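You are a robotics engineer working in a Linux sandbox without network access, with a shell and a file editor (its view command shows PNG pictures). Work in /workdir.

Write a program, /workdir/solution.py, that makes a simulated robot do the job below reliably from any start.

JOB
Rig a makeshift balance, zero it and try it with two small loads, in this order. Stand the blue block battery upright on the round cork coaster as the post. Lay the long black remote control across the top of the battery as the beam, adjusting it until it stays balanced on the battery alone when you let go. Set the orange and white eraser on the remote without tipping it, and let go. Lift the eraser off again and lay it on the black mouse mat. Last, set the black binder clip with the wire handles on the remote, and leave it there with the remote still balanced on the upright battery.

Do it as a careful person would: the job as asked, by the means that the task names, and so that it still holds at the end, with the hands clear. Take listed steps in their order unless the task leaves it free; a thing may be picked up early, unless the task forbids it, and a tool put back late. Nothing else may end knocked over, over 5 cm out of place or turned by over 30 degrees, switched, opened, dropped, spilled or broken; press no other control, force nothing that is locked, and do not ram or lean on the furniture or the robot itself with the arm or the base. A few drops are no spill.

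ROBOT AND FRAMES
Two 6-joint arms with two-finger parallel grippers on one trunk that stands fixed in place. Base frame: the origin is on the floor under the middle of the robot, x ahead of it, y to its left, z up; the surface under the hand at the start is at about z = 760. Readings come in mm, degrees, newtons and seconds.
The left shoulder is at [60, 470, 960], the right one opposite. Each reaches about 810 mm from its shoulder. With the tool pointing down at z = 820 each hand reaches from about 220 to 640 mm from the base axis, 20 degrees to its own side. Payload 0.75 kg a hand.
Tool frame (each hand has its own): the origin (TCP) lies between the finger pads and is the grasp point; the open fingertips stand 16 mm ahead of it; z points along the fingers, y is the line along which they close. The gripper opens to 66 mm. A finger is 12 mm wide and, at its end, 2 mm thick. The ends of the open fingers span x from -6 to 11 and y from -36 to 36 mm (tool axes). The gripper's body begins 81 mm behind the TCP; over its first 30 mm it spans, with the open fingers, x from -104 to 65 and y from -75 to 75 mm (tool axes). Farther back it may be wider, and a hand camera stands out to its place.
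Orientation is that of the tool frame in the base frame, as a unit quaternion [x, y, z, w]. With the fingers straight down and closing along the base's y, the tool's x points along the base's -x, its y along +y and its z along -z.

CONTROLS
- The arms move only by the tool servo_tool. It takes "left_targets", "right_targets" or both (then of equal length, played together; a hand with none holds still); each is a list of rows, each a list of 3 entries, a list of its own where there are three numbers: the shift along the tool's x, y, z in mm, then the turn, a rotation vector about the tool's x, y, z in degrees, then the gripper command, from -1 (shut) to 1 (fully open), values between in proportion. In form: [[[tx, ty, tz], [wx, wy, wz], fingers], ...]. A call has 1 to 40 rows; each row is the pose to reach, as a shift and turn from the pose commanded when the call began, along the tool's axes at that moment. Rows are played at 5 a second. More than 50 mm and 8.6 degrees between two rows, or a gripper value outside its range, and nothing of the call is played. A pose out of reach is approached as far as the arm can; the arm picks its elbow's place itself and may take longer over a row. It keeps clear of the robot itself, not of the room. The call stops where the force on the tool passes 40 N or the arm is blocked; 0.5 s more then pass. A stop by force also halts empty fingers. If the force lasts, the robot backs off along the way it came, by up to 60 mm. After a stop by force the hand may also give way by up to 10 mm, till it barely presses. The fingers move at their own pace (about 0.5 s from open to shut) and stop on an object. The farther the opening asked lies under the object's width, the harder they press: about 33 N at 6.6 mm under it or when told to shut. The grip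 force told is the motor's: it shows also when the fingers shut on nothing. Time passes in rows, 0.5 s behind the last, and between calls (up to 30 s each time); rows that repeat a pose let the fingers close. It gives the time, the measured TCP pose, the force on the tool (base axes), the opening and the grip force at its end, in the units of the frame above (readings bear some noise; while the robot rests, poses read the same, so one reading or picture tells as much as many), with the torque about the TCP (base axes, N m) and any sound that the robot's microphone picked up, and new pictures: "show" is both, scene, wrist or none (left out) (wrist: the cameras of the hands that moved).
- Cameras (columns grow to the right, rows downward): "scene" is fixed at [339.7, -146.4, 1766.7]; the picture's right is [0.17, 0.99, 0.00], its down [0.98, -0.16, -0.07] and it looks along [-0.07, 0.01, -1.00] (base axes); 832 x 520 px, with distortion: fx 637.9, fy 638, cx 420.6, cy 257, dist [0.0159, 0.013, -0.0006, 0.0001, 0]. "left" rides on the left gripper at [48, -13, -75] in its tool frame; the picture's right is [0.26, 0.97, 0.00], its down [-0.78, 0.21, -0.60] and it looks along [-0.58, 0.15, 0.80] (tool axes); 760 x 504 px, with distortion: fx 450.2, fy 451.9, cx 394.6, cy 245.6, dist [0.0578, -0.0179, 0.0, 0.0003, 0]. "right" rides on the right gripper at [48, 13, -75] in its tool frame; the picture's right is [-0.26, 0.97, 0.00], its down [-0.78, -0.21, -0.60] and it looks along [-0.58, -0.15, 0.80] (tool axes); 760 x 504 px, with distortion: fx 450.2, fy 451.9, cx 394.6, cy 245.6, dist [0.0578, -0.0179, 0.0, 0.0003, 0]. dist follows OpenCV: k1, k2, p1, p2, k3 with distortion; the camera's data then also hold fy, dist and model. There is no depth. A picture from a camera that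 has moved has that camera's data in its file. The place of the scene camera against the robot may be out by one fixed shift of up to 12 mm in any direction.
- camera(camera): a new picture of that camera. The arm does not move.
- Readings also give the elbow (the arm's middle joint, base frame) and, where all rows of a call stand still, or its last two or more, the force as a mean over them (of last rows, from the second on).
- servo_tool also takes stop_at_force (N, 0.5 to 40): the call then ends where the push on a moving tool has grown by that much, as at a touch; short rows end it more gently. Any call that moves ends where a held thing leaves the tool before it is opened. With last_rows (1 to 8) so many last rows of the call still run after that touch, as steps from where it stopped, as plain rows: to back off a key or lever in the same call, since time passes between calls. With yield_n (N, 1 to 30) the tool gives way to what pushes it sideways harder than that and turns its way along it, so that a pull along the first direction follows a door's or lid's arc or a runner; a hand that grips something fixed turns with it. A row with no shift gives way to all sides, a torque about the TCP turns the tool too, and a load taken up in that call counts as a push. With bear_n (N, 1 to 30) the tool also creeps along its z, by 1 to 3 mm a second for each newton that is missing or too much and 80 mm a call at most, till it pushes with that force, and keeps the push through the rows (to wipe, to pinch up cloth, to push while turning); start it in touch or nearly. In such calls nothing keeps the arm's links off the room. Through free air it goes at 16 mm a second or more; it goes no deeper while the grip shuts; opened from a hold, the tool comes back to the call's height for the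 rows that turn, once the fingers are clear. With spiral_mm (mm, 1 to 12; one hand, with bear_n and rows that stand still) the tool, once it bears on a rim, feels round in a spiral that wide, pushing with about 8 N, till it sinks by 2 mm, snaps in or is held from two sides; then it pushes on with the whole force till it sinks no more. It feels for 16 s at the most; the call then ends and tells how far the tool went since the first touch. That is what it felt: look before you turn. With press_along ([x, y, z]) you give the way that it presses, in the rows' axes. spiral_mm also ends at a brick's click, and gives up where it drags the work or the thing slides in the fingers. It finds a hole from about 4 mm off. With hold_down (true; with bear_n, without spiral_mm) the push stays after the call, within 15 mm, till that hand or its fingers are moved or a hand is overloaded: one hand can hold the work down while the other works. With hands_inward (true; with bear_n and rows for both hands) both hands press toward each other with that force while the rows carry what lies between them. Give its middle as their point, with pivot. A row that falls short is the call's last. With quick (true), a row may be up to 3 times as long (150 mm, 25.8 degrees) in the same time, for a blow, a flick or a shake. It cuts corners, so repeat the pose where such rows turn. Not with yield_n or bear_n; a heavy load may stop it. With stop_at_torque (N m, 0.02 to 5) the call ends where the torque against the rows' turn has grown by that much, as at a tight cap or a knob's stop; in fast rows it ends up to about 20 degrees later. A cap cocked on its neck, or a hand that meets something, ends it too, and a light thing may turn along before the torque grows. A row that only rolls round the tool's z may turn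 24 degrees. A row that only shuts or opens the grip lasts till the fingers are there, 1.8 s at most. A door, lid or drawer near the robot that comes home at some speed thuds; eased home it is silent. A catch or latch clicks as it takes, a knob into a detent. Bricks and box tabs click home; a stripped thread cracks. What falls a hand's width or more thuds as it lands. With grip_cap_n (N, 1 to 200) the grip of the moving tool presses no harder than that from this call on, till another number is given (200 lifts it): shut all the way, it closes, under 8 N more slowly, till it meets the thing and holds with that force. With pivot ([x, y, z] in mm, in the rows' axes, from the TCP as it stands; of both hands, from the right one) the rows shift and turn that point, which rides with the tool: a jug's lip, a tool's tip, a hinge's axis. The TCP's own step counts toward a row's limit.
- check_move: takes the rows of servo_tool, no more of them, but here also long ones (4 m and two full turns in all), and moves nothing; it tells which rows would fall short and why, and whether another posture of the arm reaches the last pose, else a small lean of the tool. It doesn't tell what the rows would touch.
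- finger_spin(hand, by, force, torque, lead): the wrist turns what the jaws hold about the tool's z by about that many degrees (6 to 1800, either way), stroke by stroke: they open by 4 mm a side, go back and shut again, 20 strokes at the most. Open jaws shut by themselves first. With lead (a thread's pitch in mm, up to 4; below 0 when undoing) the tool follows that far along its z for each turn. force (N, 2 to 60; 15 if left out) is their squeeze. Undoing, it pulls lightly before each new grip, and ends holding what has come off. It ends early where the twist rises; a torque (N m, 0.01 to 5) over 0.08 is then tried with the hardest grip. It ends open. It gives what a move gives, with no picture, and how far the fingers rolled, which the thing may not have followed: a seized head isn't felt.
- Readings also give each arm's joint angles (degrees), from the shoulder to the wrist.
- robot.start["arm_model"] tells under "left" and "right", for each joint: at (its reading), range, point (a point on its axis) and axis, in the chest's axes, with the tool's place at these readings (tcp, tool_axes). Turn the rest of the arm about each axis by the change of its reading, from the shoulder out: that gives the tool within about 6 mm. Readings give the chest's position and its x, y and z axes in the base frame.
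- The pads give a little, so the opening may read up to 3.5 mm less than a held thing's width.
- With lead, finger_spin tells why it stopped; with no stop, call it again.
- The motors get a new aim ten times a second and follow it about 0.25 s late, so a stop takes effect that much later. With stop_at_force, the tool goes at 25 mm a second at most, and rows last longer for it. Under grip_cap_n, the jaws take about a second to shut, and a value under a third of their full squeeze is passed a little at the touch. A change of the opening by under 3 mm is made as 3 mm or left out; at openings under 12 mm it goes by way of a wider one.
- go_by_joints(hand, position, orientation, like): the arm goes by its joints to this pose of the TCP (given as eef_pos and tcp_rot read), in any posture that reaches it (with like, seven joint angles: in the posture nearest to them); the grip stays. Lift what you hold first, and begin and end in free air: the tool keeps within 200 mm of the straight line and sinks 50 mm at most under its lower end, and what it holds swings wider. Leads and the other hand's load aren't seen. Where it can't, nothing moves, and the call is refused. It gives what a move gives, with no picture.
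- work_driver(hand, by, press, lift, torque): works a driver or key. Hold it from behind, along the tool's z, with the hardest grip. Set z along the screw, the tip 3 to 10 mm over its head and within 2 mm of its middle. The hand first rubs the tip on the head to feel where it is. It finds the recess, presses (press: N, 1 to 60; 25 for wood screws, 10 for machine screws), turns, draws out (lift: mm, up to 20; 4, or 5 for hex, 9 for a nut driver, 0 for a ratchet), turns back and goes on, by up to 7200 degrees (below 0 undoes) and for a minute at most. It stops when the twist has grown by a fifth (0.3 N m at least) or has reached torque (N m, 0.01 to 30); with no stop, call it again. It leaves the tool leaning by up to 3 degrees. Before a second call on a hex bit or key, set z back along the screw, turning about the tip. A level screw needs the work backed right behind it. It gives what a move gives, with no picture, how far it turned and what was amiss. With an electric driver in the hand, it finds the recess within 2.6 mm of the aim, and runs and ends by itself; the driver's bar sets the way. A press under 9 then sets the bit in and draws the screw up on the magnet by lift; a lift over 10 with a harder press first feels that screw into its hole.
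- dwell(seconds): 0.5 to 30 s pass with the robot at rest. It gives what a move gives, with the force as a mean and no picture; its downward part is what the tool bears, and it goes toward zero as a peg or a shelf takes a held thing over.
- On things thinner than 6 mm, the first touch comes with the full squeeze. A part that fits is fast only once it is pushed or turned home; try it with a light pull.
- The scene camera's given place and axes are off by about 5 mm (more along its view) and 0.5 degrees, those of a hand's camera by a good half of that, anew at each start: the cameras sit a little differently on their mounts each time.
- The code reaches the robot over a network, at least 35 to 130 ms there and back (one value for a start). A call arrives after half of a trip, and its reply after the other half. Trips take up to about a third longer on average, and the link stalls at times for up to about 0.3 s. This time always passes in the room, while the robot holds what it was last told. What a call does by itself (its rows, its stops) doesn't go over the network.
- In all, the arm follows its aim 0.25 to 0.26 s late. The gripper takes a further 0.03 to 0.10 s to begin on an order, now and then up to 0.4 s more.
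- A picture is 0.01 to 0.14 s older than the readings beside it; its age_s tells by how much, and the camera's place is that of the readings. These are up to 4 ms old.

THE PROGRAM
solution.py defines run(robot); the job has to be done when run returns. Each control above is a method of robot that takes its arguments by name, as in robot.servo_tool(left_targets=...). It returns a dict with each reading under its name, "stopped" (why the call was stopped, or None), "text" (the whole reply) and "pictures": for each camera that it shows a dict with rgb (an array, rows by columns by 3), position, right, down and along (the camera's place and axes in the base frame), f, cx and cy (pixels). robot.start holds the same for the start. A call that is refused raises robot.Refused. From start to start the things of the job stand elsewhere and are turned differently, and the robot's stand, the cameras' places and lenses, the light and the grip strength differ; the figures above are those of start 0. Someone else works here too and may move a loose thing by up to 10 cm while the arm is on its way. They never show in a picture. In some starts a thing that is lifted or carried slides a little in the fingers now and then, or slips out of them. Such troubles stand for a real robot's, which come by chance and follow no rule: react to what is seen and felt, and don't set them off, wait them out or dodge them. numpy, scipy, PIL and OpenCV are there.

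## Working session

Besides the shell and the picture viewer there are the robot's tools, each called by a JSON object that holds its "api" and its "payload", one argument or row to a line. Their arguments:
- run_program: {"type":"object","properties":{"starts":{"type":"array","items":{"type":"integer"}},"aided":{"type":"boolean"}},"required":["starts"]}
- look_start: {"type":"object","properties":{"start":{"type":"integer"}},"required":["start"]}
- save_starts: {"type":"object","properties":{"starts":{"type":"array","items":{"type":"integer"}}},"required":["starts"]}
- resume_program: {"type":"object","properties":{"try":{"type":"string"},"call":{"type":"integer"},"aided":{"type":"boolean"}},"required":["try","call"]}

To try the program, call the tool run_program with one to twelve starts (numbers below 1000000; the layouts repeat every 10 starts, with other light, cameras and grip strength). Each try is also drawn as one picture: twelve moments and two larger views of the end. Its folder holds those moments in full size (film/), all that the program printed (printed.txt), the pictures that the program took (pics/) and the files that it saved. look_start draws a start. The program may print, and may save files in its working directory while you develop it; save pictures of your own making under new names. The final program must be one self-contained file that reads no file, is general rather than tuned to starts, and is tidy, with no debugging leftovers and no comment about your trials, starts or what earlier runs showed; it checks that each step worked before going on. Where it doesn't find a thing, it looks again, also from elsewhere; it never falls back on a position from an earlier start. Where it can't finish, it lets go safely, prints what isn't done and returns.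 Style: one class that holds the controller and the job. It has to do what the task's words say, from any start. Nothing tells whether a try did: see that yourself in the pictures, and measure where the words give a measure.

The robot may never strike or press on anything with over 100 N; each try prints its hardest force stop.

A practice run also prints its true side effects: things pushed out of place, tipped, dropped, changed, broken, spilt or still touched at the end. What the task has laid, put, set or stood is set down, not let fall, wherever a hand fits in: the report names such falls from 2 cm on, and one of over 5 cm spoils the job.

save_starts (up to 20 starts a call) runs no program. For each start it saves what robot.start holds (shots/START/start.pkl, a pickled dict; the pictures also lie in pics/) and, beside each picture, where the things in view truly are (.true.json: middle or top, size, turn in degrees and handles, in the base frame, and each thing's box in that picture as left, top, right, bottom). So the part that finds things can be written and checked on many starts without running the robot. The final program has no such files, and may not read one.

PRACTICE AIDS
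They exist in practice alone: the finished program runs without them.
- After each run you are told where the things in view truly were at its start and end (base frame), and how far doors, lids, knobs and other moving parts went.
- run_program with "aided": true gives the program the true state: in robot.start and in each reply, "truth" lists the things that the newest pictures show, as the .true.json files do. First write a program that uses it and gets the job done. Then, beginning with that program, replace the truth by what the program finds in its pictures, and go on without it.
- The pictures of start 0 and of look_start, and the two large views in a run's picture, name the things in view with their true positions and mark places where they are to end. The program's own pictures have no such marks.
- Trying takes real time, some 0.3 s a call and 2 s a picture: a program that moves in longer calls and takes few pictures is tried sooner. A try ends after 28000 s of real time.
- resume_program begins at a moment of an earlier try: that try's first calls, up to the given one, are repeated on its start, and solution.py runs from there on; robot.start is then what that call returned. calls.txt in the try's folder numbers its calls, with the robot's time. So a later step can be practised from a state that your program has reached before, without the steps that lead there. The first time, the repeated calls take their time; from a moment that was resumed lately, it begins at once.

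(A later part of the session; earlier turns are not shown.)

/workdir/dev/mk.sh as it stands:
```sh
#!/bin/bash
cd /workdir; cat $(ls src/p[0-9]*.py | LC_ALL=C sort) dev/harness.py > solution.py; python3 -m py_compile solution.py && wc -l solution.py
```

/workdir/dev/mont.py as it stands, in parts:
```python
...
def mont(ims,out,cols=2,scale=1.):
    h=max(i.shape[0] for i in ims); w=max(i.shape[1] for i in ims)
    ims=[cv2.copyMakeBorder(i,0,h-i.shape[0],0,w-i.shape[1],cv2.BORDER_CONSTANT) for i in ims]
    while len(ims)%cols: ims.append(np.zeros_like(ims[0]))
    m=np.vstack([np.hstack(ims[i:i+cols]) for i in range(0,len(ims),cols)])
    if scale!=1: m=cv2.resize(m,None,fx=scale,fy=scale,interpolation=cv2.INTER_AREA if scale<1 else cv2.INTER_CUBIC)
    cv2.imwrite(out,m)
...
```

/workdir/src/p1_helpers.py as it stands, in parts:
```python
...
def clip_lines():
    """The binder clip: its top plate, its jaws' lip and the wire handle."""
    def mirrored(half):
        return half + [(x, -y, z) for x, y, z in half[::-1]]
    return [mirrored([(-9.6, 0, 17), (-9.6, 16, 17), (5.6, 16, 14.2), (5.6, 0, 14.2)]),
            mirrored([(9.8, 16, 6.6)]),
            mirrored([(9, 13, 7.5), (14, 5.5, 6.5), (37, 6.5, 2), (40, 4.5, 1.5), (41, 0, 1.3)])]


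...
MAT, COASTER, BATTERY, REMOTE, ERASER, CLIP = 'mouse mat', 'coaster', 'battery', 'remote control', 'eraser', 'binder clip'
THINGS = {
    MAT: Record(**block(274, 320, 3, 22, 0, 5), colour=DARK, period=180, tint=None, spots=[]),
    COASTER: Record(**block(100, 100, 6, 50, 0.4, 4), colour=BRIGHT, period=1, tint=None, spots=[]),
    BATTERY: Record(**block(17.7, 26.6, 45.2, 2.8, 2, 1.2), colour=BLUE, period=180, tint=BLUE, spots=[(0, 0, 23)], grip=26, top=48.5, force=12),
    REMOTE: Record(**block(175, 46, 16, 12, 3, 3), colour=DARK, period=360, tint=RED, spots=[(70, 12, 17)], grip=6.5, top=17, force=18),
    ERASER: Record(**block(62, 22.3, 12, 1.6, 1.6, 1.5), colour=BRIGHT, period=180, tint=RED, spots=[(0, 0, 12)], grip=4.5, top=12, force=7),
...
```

View /workdir/runs/012_start0/film.png

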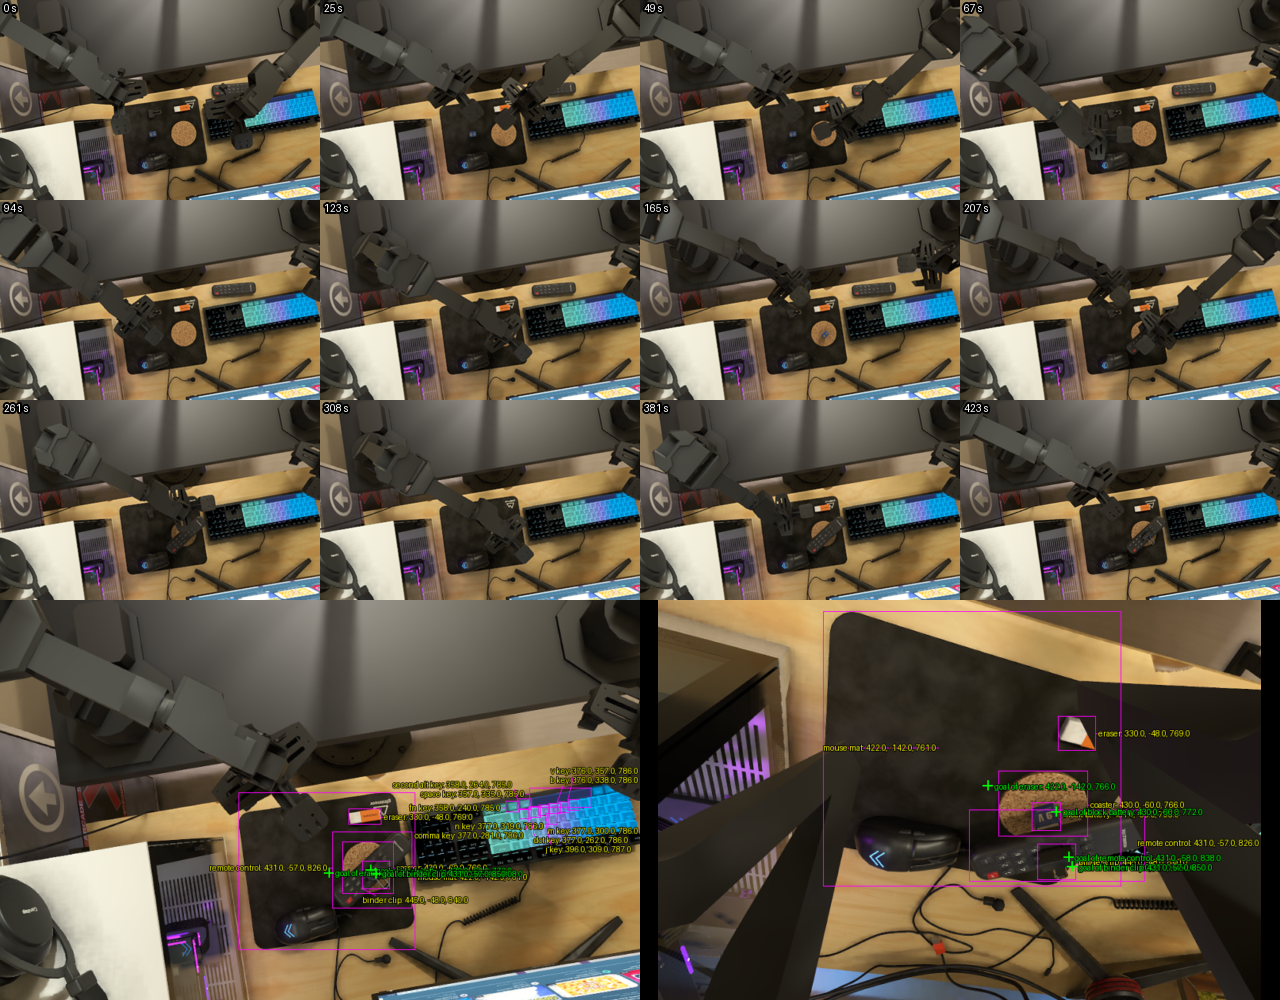

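```bash
cd /workdir; cat dev/mont.py dev/off.py; ls runs/012_start0/pics/*.png | xargs -n1 basename | tr '\n' ' '; cat runs/012_start0/printed.txt
```

```text
import sys,cv2,numpy as np
def mont(ims,out,cols=2,scale=1.):
    h=max(i.shape[0] for i in ims); w=max(i.shape[1] for i in ims)
    ims=[cv2.copyMakeBorder(i,0,h-i.shape[0],0,w-i.shape[1],cv2.BORDER_CONSTANT) for i in ims]
    while len(ims)%cols: ims.append(np.zeros_like(ims[0]))
    m=np.vstack([np.hstack(ims[i:i+cols]) for i in range(0,len(ims),cols)])
    if scale!=1: m=cv2.resize(m,None,fx=scale,fy=scale,interpolation=cv2.INTER_AREA if scale<1 else cv2.INTER_CUBIC)
    cv2.imwrite(out,m)
if __name__=='__main__':
    mont([cv2.imread(f) for f in sys.argv[4:]],sys.argv[1],int(sys.argv[2]),float(sys.argv[3]))
import sys,pickle,json,time,glob
exec(''.join(open(f).read() for f in sorted(glob.glob('/workdir/src/p[0-9]*.py'))))
sys.path.insert(0,'/workdir/dev'); from mont import mont
np.set_printoptions(suppress=True,linewidth=190,precision=2,floatmode='fixed',sign=' ')
TN={'mouse mat':'mouse mat','coaster':'coaster','battery':'block battery','remote control':'remote control','eraser':'eraser','binder clip':'binder clip'}
def things(L):
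    T={}
    for d in L:
        for t in d.get('truth',[]): T.setdefault(t['name'],t)
    return T
def tpose(T,n):
    t=T[TN[n]]; return facing([*t['centre'][:2],t['foot_top_z'][0]],t['yaw']+(0 if n=='eraser' else 90))
def draw(view,items,gam=.7):
    im=np.ascontiguousarray((255*(view.rgb/255)**gam).astype(np.uint8)[...,::-1])
    for shape,pose in items:
        eye=inv(pose)@view.pose; P,_=silhouette(shape,eye[:3,3]); Q=place(inv(eye),P)
        for u in project(view,Q[Q[:,2]>20]): cv2.circle(im,tuple((u*16).astype(int)),10,(0,255,0),-1,cv2.LINE_AA,4)
    return im
def calibrated(run,N=8,verbose=False):
    L=pickle.load(open(run+'/log.pkl','rb')); job=BalanceJob(Record(start=L[0])); T=things(L)
    sv=job.view_of(L[0]['pictures']['scene'])
    job.poses['mouse mat']=search(sv,THINGS['mouse mat'],np.array([420,0,760.]),300)[0]
    job.poses['coaster']=search(sv,THINGS['coaster'],job.poses['mouse mat'][:3,3]+[0,0,3],180)[0]
    allv=[]
    for arm in (job.right,job.left):
        D=[d for d in L[1:] if arm.name in d.get('pictures',{}) and arm.name+'_eef_pos' in d]
        for d in D[:N]:
            job.take_readings(arm,d); t0=time.time(); v=job.view_of(d['pictures'][arm.name],arm); ok=job.add_survey_view(v)
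            if verbose: print(d['tag'],ok,v.matched,v.seen,'%.1f'%(time.time()-t0))
        f0=arm.fingers; sh=job.fit_fingers(arm)
        if verbose: print(arm.name,'share %.2f'%sh,numbers(inv(f0)@arm.fingers),'in tool',numbers(inv(TOOL_TO_HAND)@arm.mount@small(arm.errors[12:])@arm.fingers))
    job.calibrate((3,3))
    for arm in job.arms:
        for d in L[1:]:
            if arm.name in d.get('pictures',{}) and arm.name+'_eef_pos' in d:
                job.take_readings(arm,d); v=job.view_of(d['pictures'][arm.name],arm); v.tag=d['tag']; allv.append(v)
    return job,T,allv
if __name__=='__main__':
    for run in sys.argv[1:]:
        job,T,V=calibrated(run,8,True)
        for a in job.arms: print(a.errors)
        print('slack sd',np.std([v.slack for v in job.survey_views],0))
        print(numbers(job.poses['mouse mat']),numbers(job.poses['coaster']))
        E={'left':[],'right':[]}
        for v in V:
            p,sh,n=fit_outline(v,THINGS['coaster'],job.poses['coaster'],(5,5,.01,.01,.01,.01),(8,4,3))
            if n>30: E[v.arm.name].append((p-job.poses['coaster'])[:2,3])
        for h in E: print(h,len(E[h]),np.mean(E[h],0),np.std(E[h],0),abs(np.array(E[h])).max(0))
000_left.png 000_right.png 000_scene.png 007_scene.png 010_left.png 012_left.png 015_left.png 019_left.png 022_left.png 028_left.png 032_left.png 036_right.png 039_right.png 041_right.png 044_right.png 046_right.png 051_right.png 055_right.png 059_right.png 064_right.png 069_right.png 071_right.png 074_right.png 079_right.png 090_right.png 092_right.png 095_right.png 098_right.png 102_left.png 106_left.png 109_left.png 114_left.png 116_left.png 118_left.png 124_left.png 125_right.png 149_left.png 151_left.png 153_left.png 154_right.png 158_right.png 160_right.png 163_right.png 169_right.png 171_right.png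 173_right.png 178_right.png 195_right.png 197_right.png 199_right.png 203_right.png 206_right.png 214_right.png 216_right.png 218_right.png 223_right.png 236_right.png 239_right.png 241_right.png 245_right.png 250_right.png 254_right.png 260_right.png 263_right.png 265_right.png 269_right.png 283_right.png 285_right.png 287_right.png 290_right.png 293_scene.png solution.py:197: RuntimeWarning: divide by zero encountered in divide
  slopes = normals * (view.focal[0] / local[:, 2] / norm(across, axis=1))[:, None]
solution.py:197: RuntimeWarning: invalid value encountered in multiply
  slopes = normals * (view.focal[0] / local[:, 2] / norm(across, axis=1))[:, None]
calls 255 pictures 69 real 639 s
```

```bash
cd /workdir; P=runs/012_start0/pics; python3 dev/mont.py /tmp/m1.png 4 0.55 $P/0{55,59,64,69,71,74,79,90,92,95,98}_right.png $P/102_left.png $P/1{06,09,14,16}_left.png; python3 dev/mont.py /tmp/m2.png 4 0.55 $P/1{18,24}_left.png $P/125_right.png $P/1{49,51,53}_left.png $P/1{54,58,60,63,69,71,73,78,95,97}_right.png; head -30 runs/012_start0/calls.txt
```

```text
1 5.8 s servo_tool
2 9.4 s servo_tool
3 11.5 s servo_tool
4 14.7 s servo_tool
5 14.7 s camera
6 25.2 s servo_tool
7 25.3 s camera
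8 28.9 s servo_tool
9 29.0 s camera
10 32.0 s servo_tool
11 32.0 s camera
12 33.7 s servo_tool
13 37.2 s servo_tool
14 37.3 s camera
15 39.8 s servo_tool
16 41.6 s servo_tool
17 41.6 s camera
18 43.5 s servo_tool
19 46.7 s servo_tool
20 48.6 s servo_tool
21 48.7 s camera
22 50.7 s servo_tool
23 53.9 s servo_tool
24 53.9 s camera
25 59.8 s servo_tool
26 63.1 s servo_tool
27 63.2 s camera
28 67.0 s servo_tool
29 67.0 s camera
30 70.3 s servo_tool
```

View /tmp/m1.png

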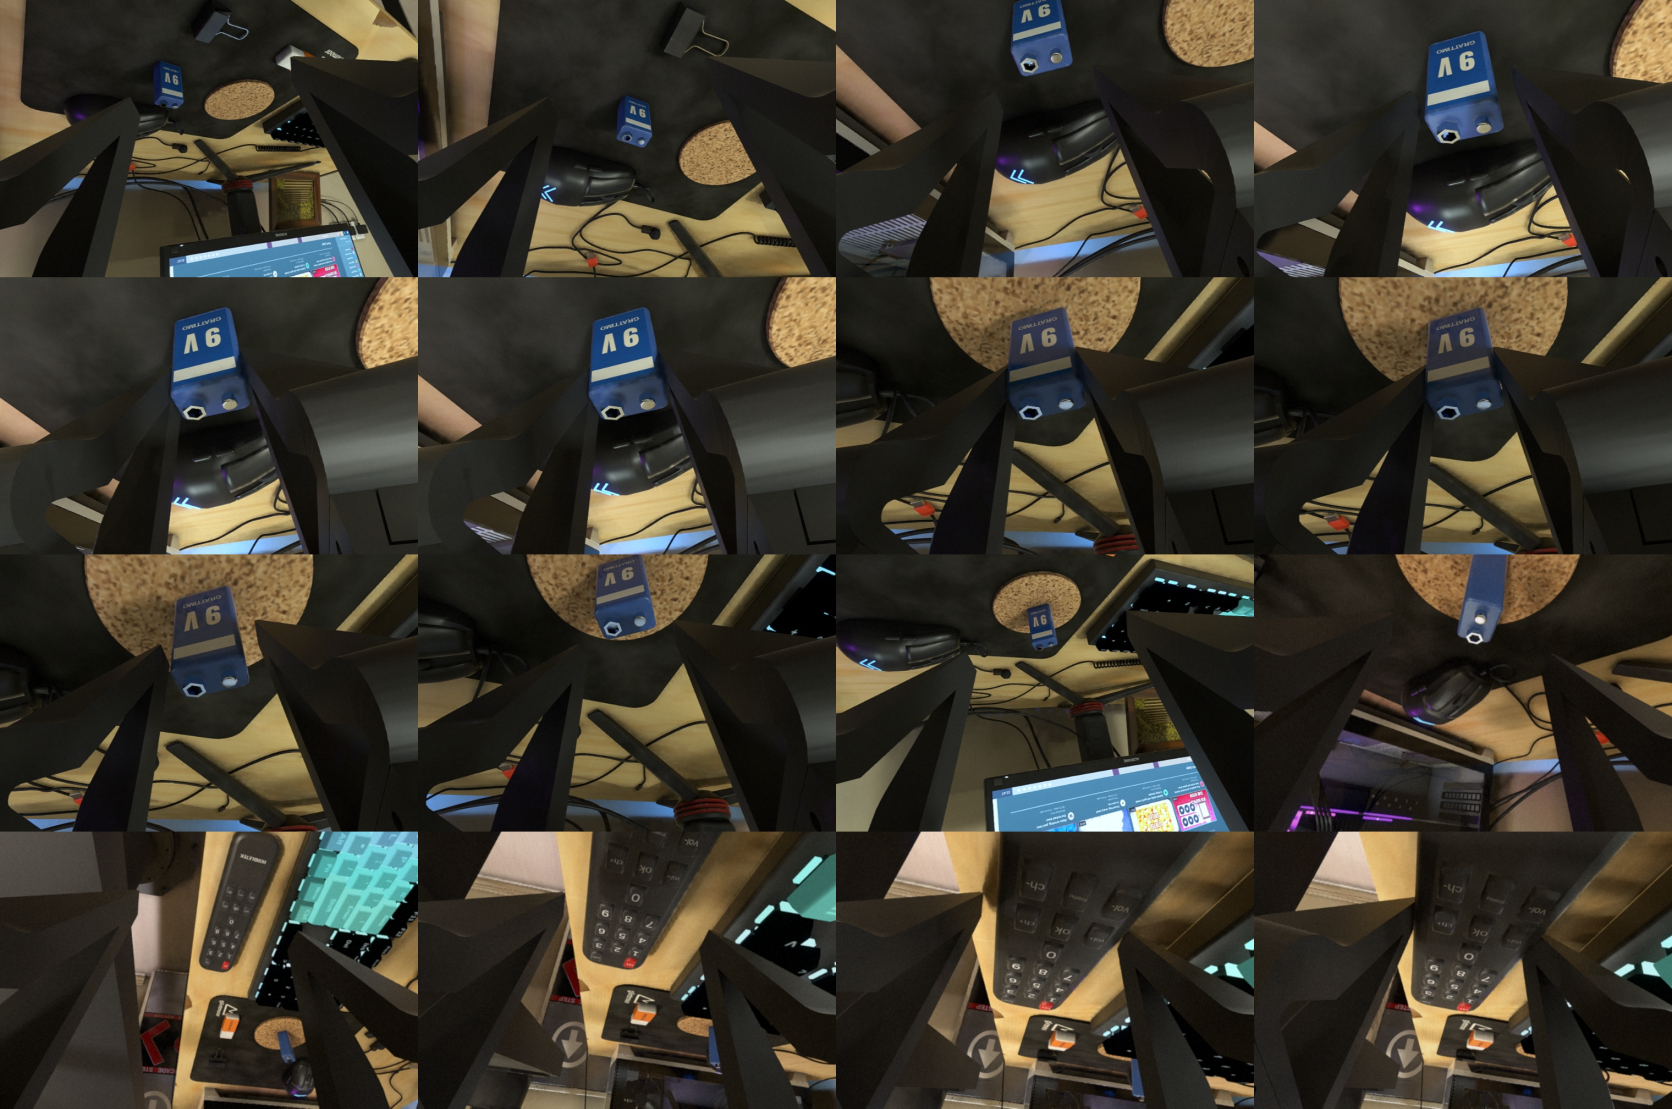

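View /tmp/m2.png

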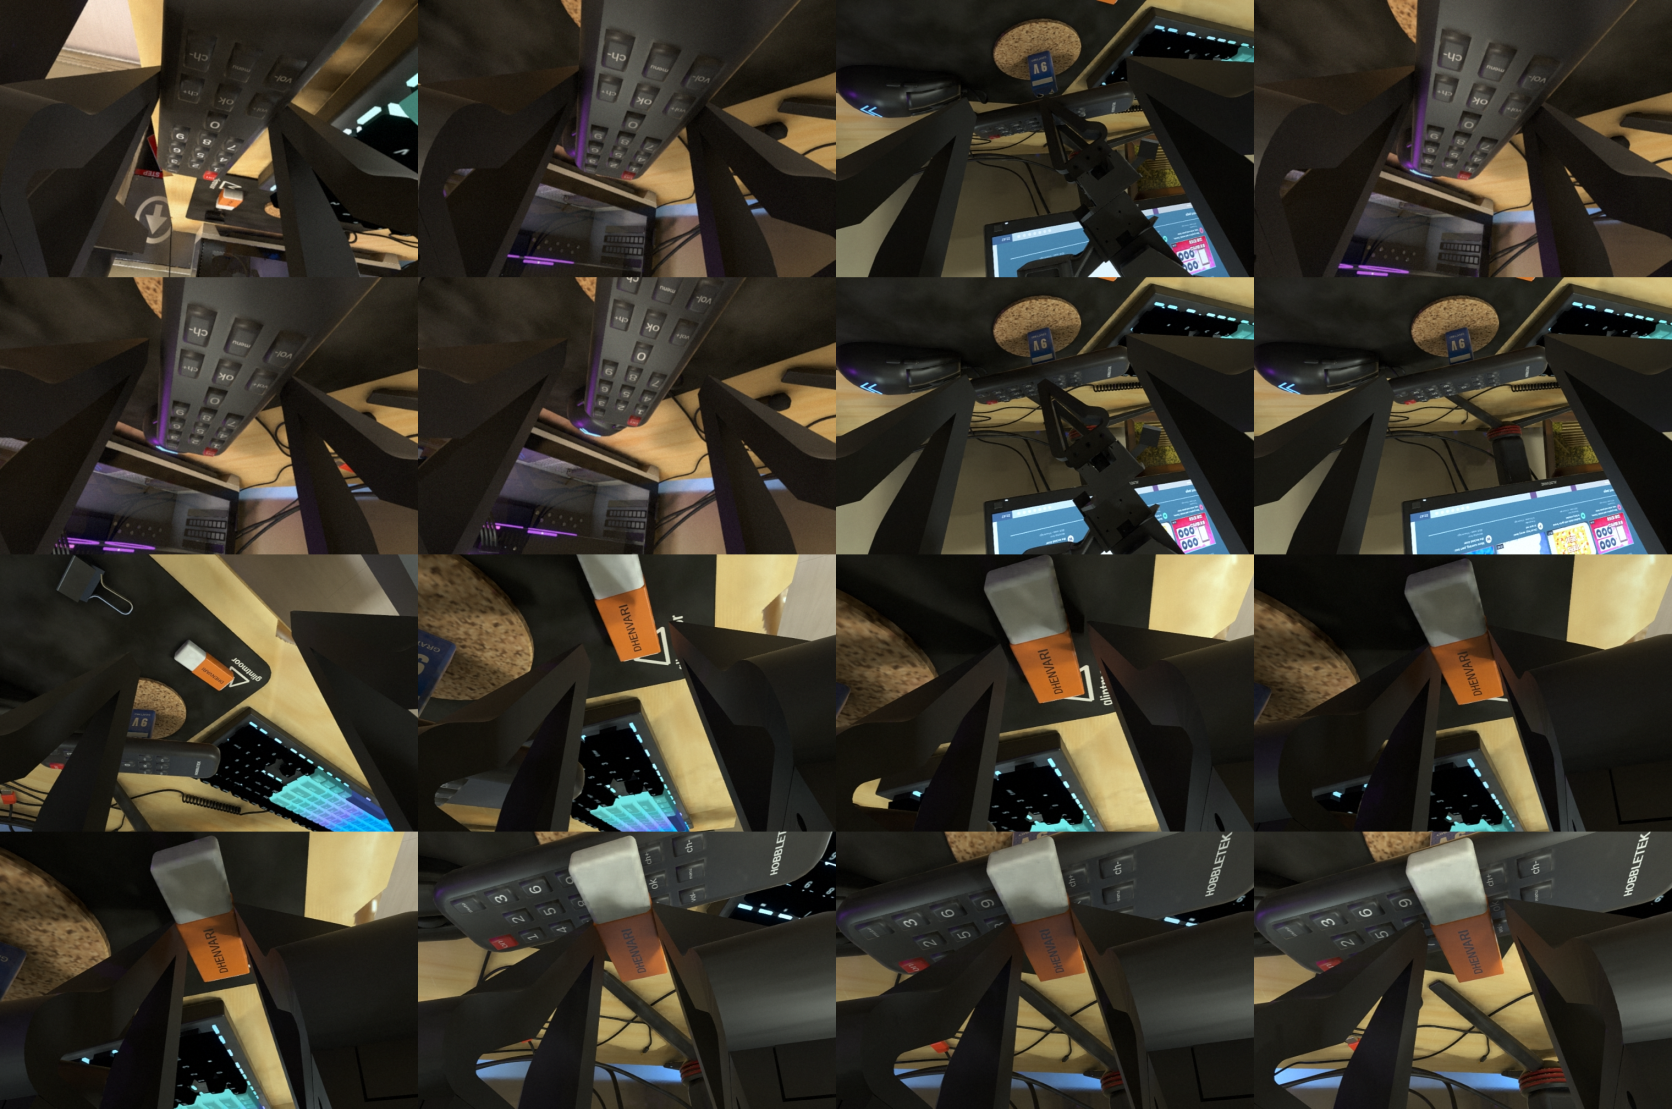

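```bash
cd /workdir; P=runs/012_start0/pics; python3 - <<'E'
import cv2,numpy as np,sys
sys.path.insert(0,'dev'); from mont import mont
P='runs/012_start0/pics/'
ims=[(255*(cv2.imread(P+'%d_right.png'%n)/255)**.7).astype(np.uint8) for n in (203,250,254,260,263,265,269,283,285,287,290)]
mont(ims+[cv2.imread(P+'293_scene.png')[100:604,50:810]],'/tmp/m1.png',3,.75)
E
```

```text
(no output)
```

View /tmp/m1.png

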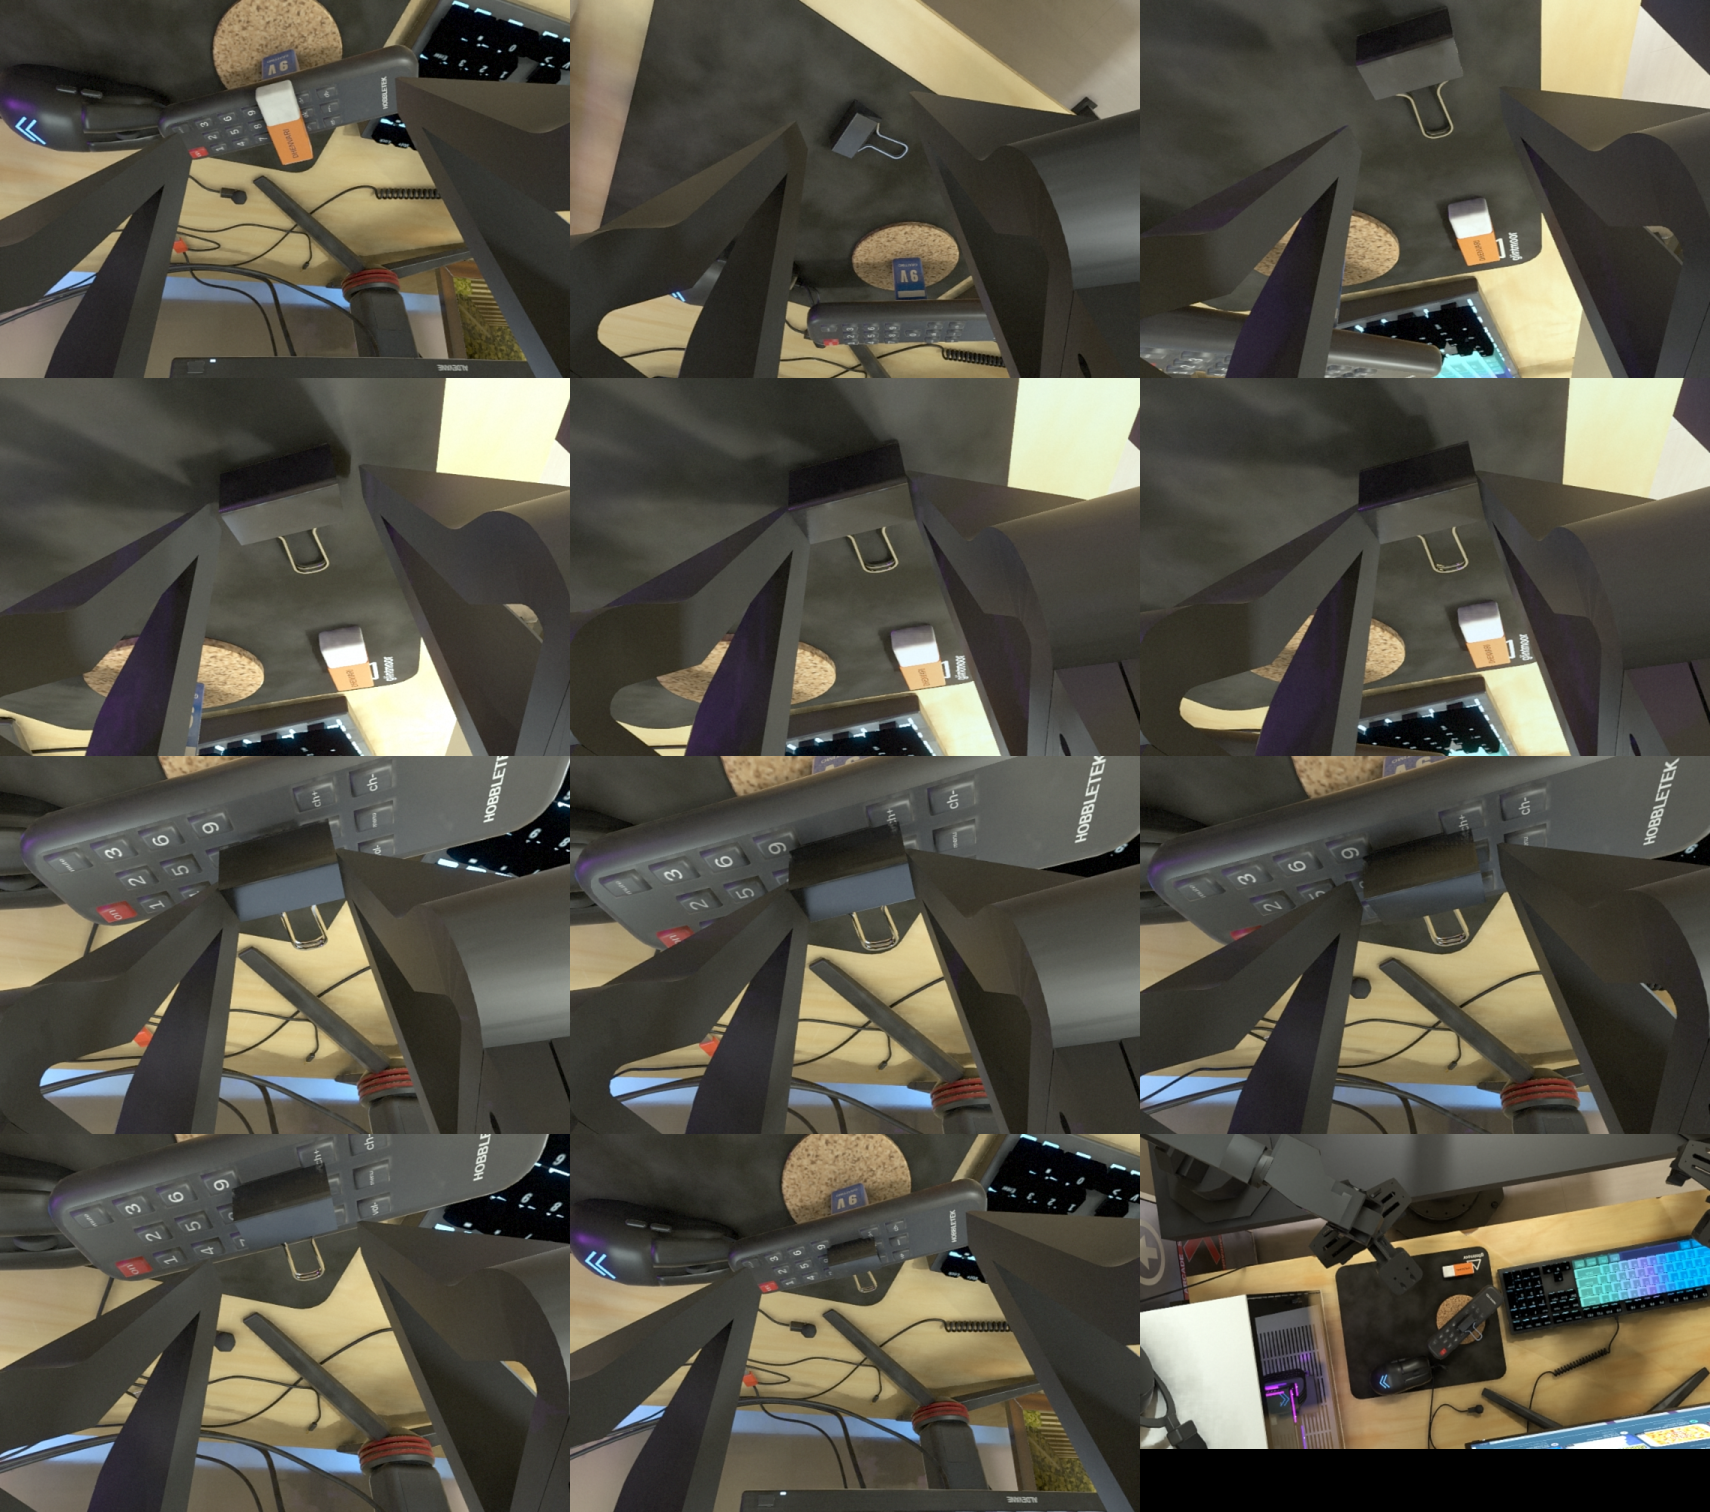

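```bash
cd /workdir; python3 - <<'E'
s=open('src/p1_helpers.py').read()
s=s.replace("mirrored([(9.8, 16, 6.6)]),","mirrored([(9.8, 16, 6.6)]),")
s=s.replace("slopes = normals * (view.focal[0] / local[:, 2] / norm(across, axis=1))[:, None]","slopes = normals * (view.focal[0] / local[:, 2] / (norm(across, axis=1) + 1e-6))[:, None]")
open('src/p1_helpers.py','w').write(s)
E
python3 - <<'E'
exec(open('/workdir/dev/off.py').read().split("if __name__")[0])
e=THINGS[CLIP].edges; print(len(e), (norm(e[:,1],axis=1)<.5).sum(), (norm(e[:,2],axis=1)<1e-6).sum())
E
dev/mk.sh
```

```text
177 2 27
839 solution.py
```

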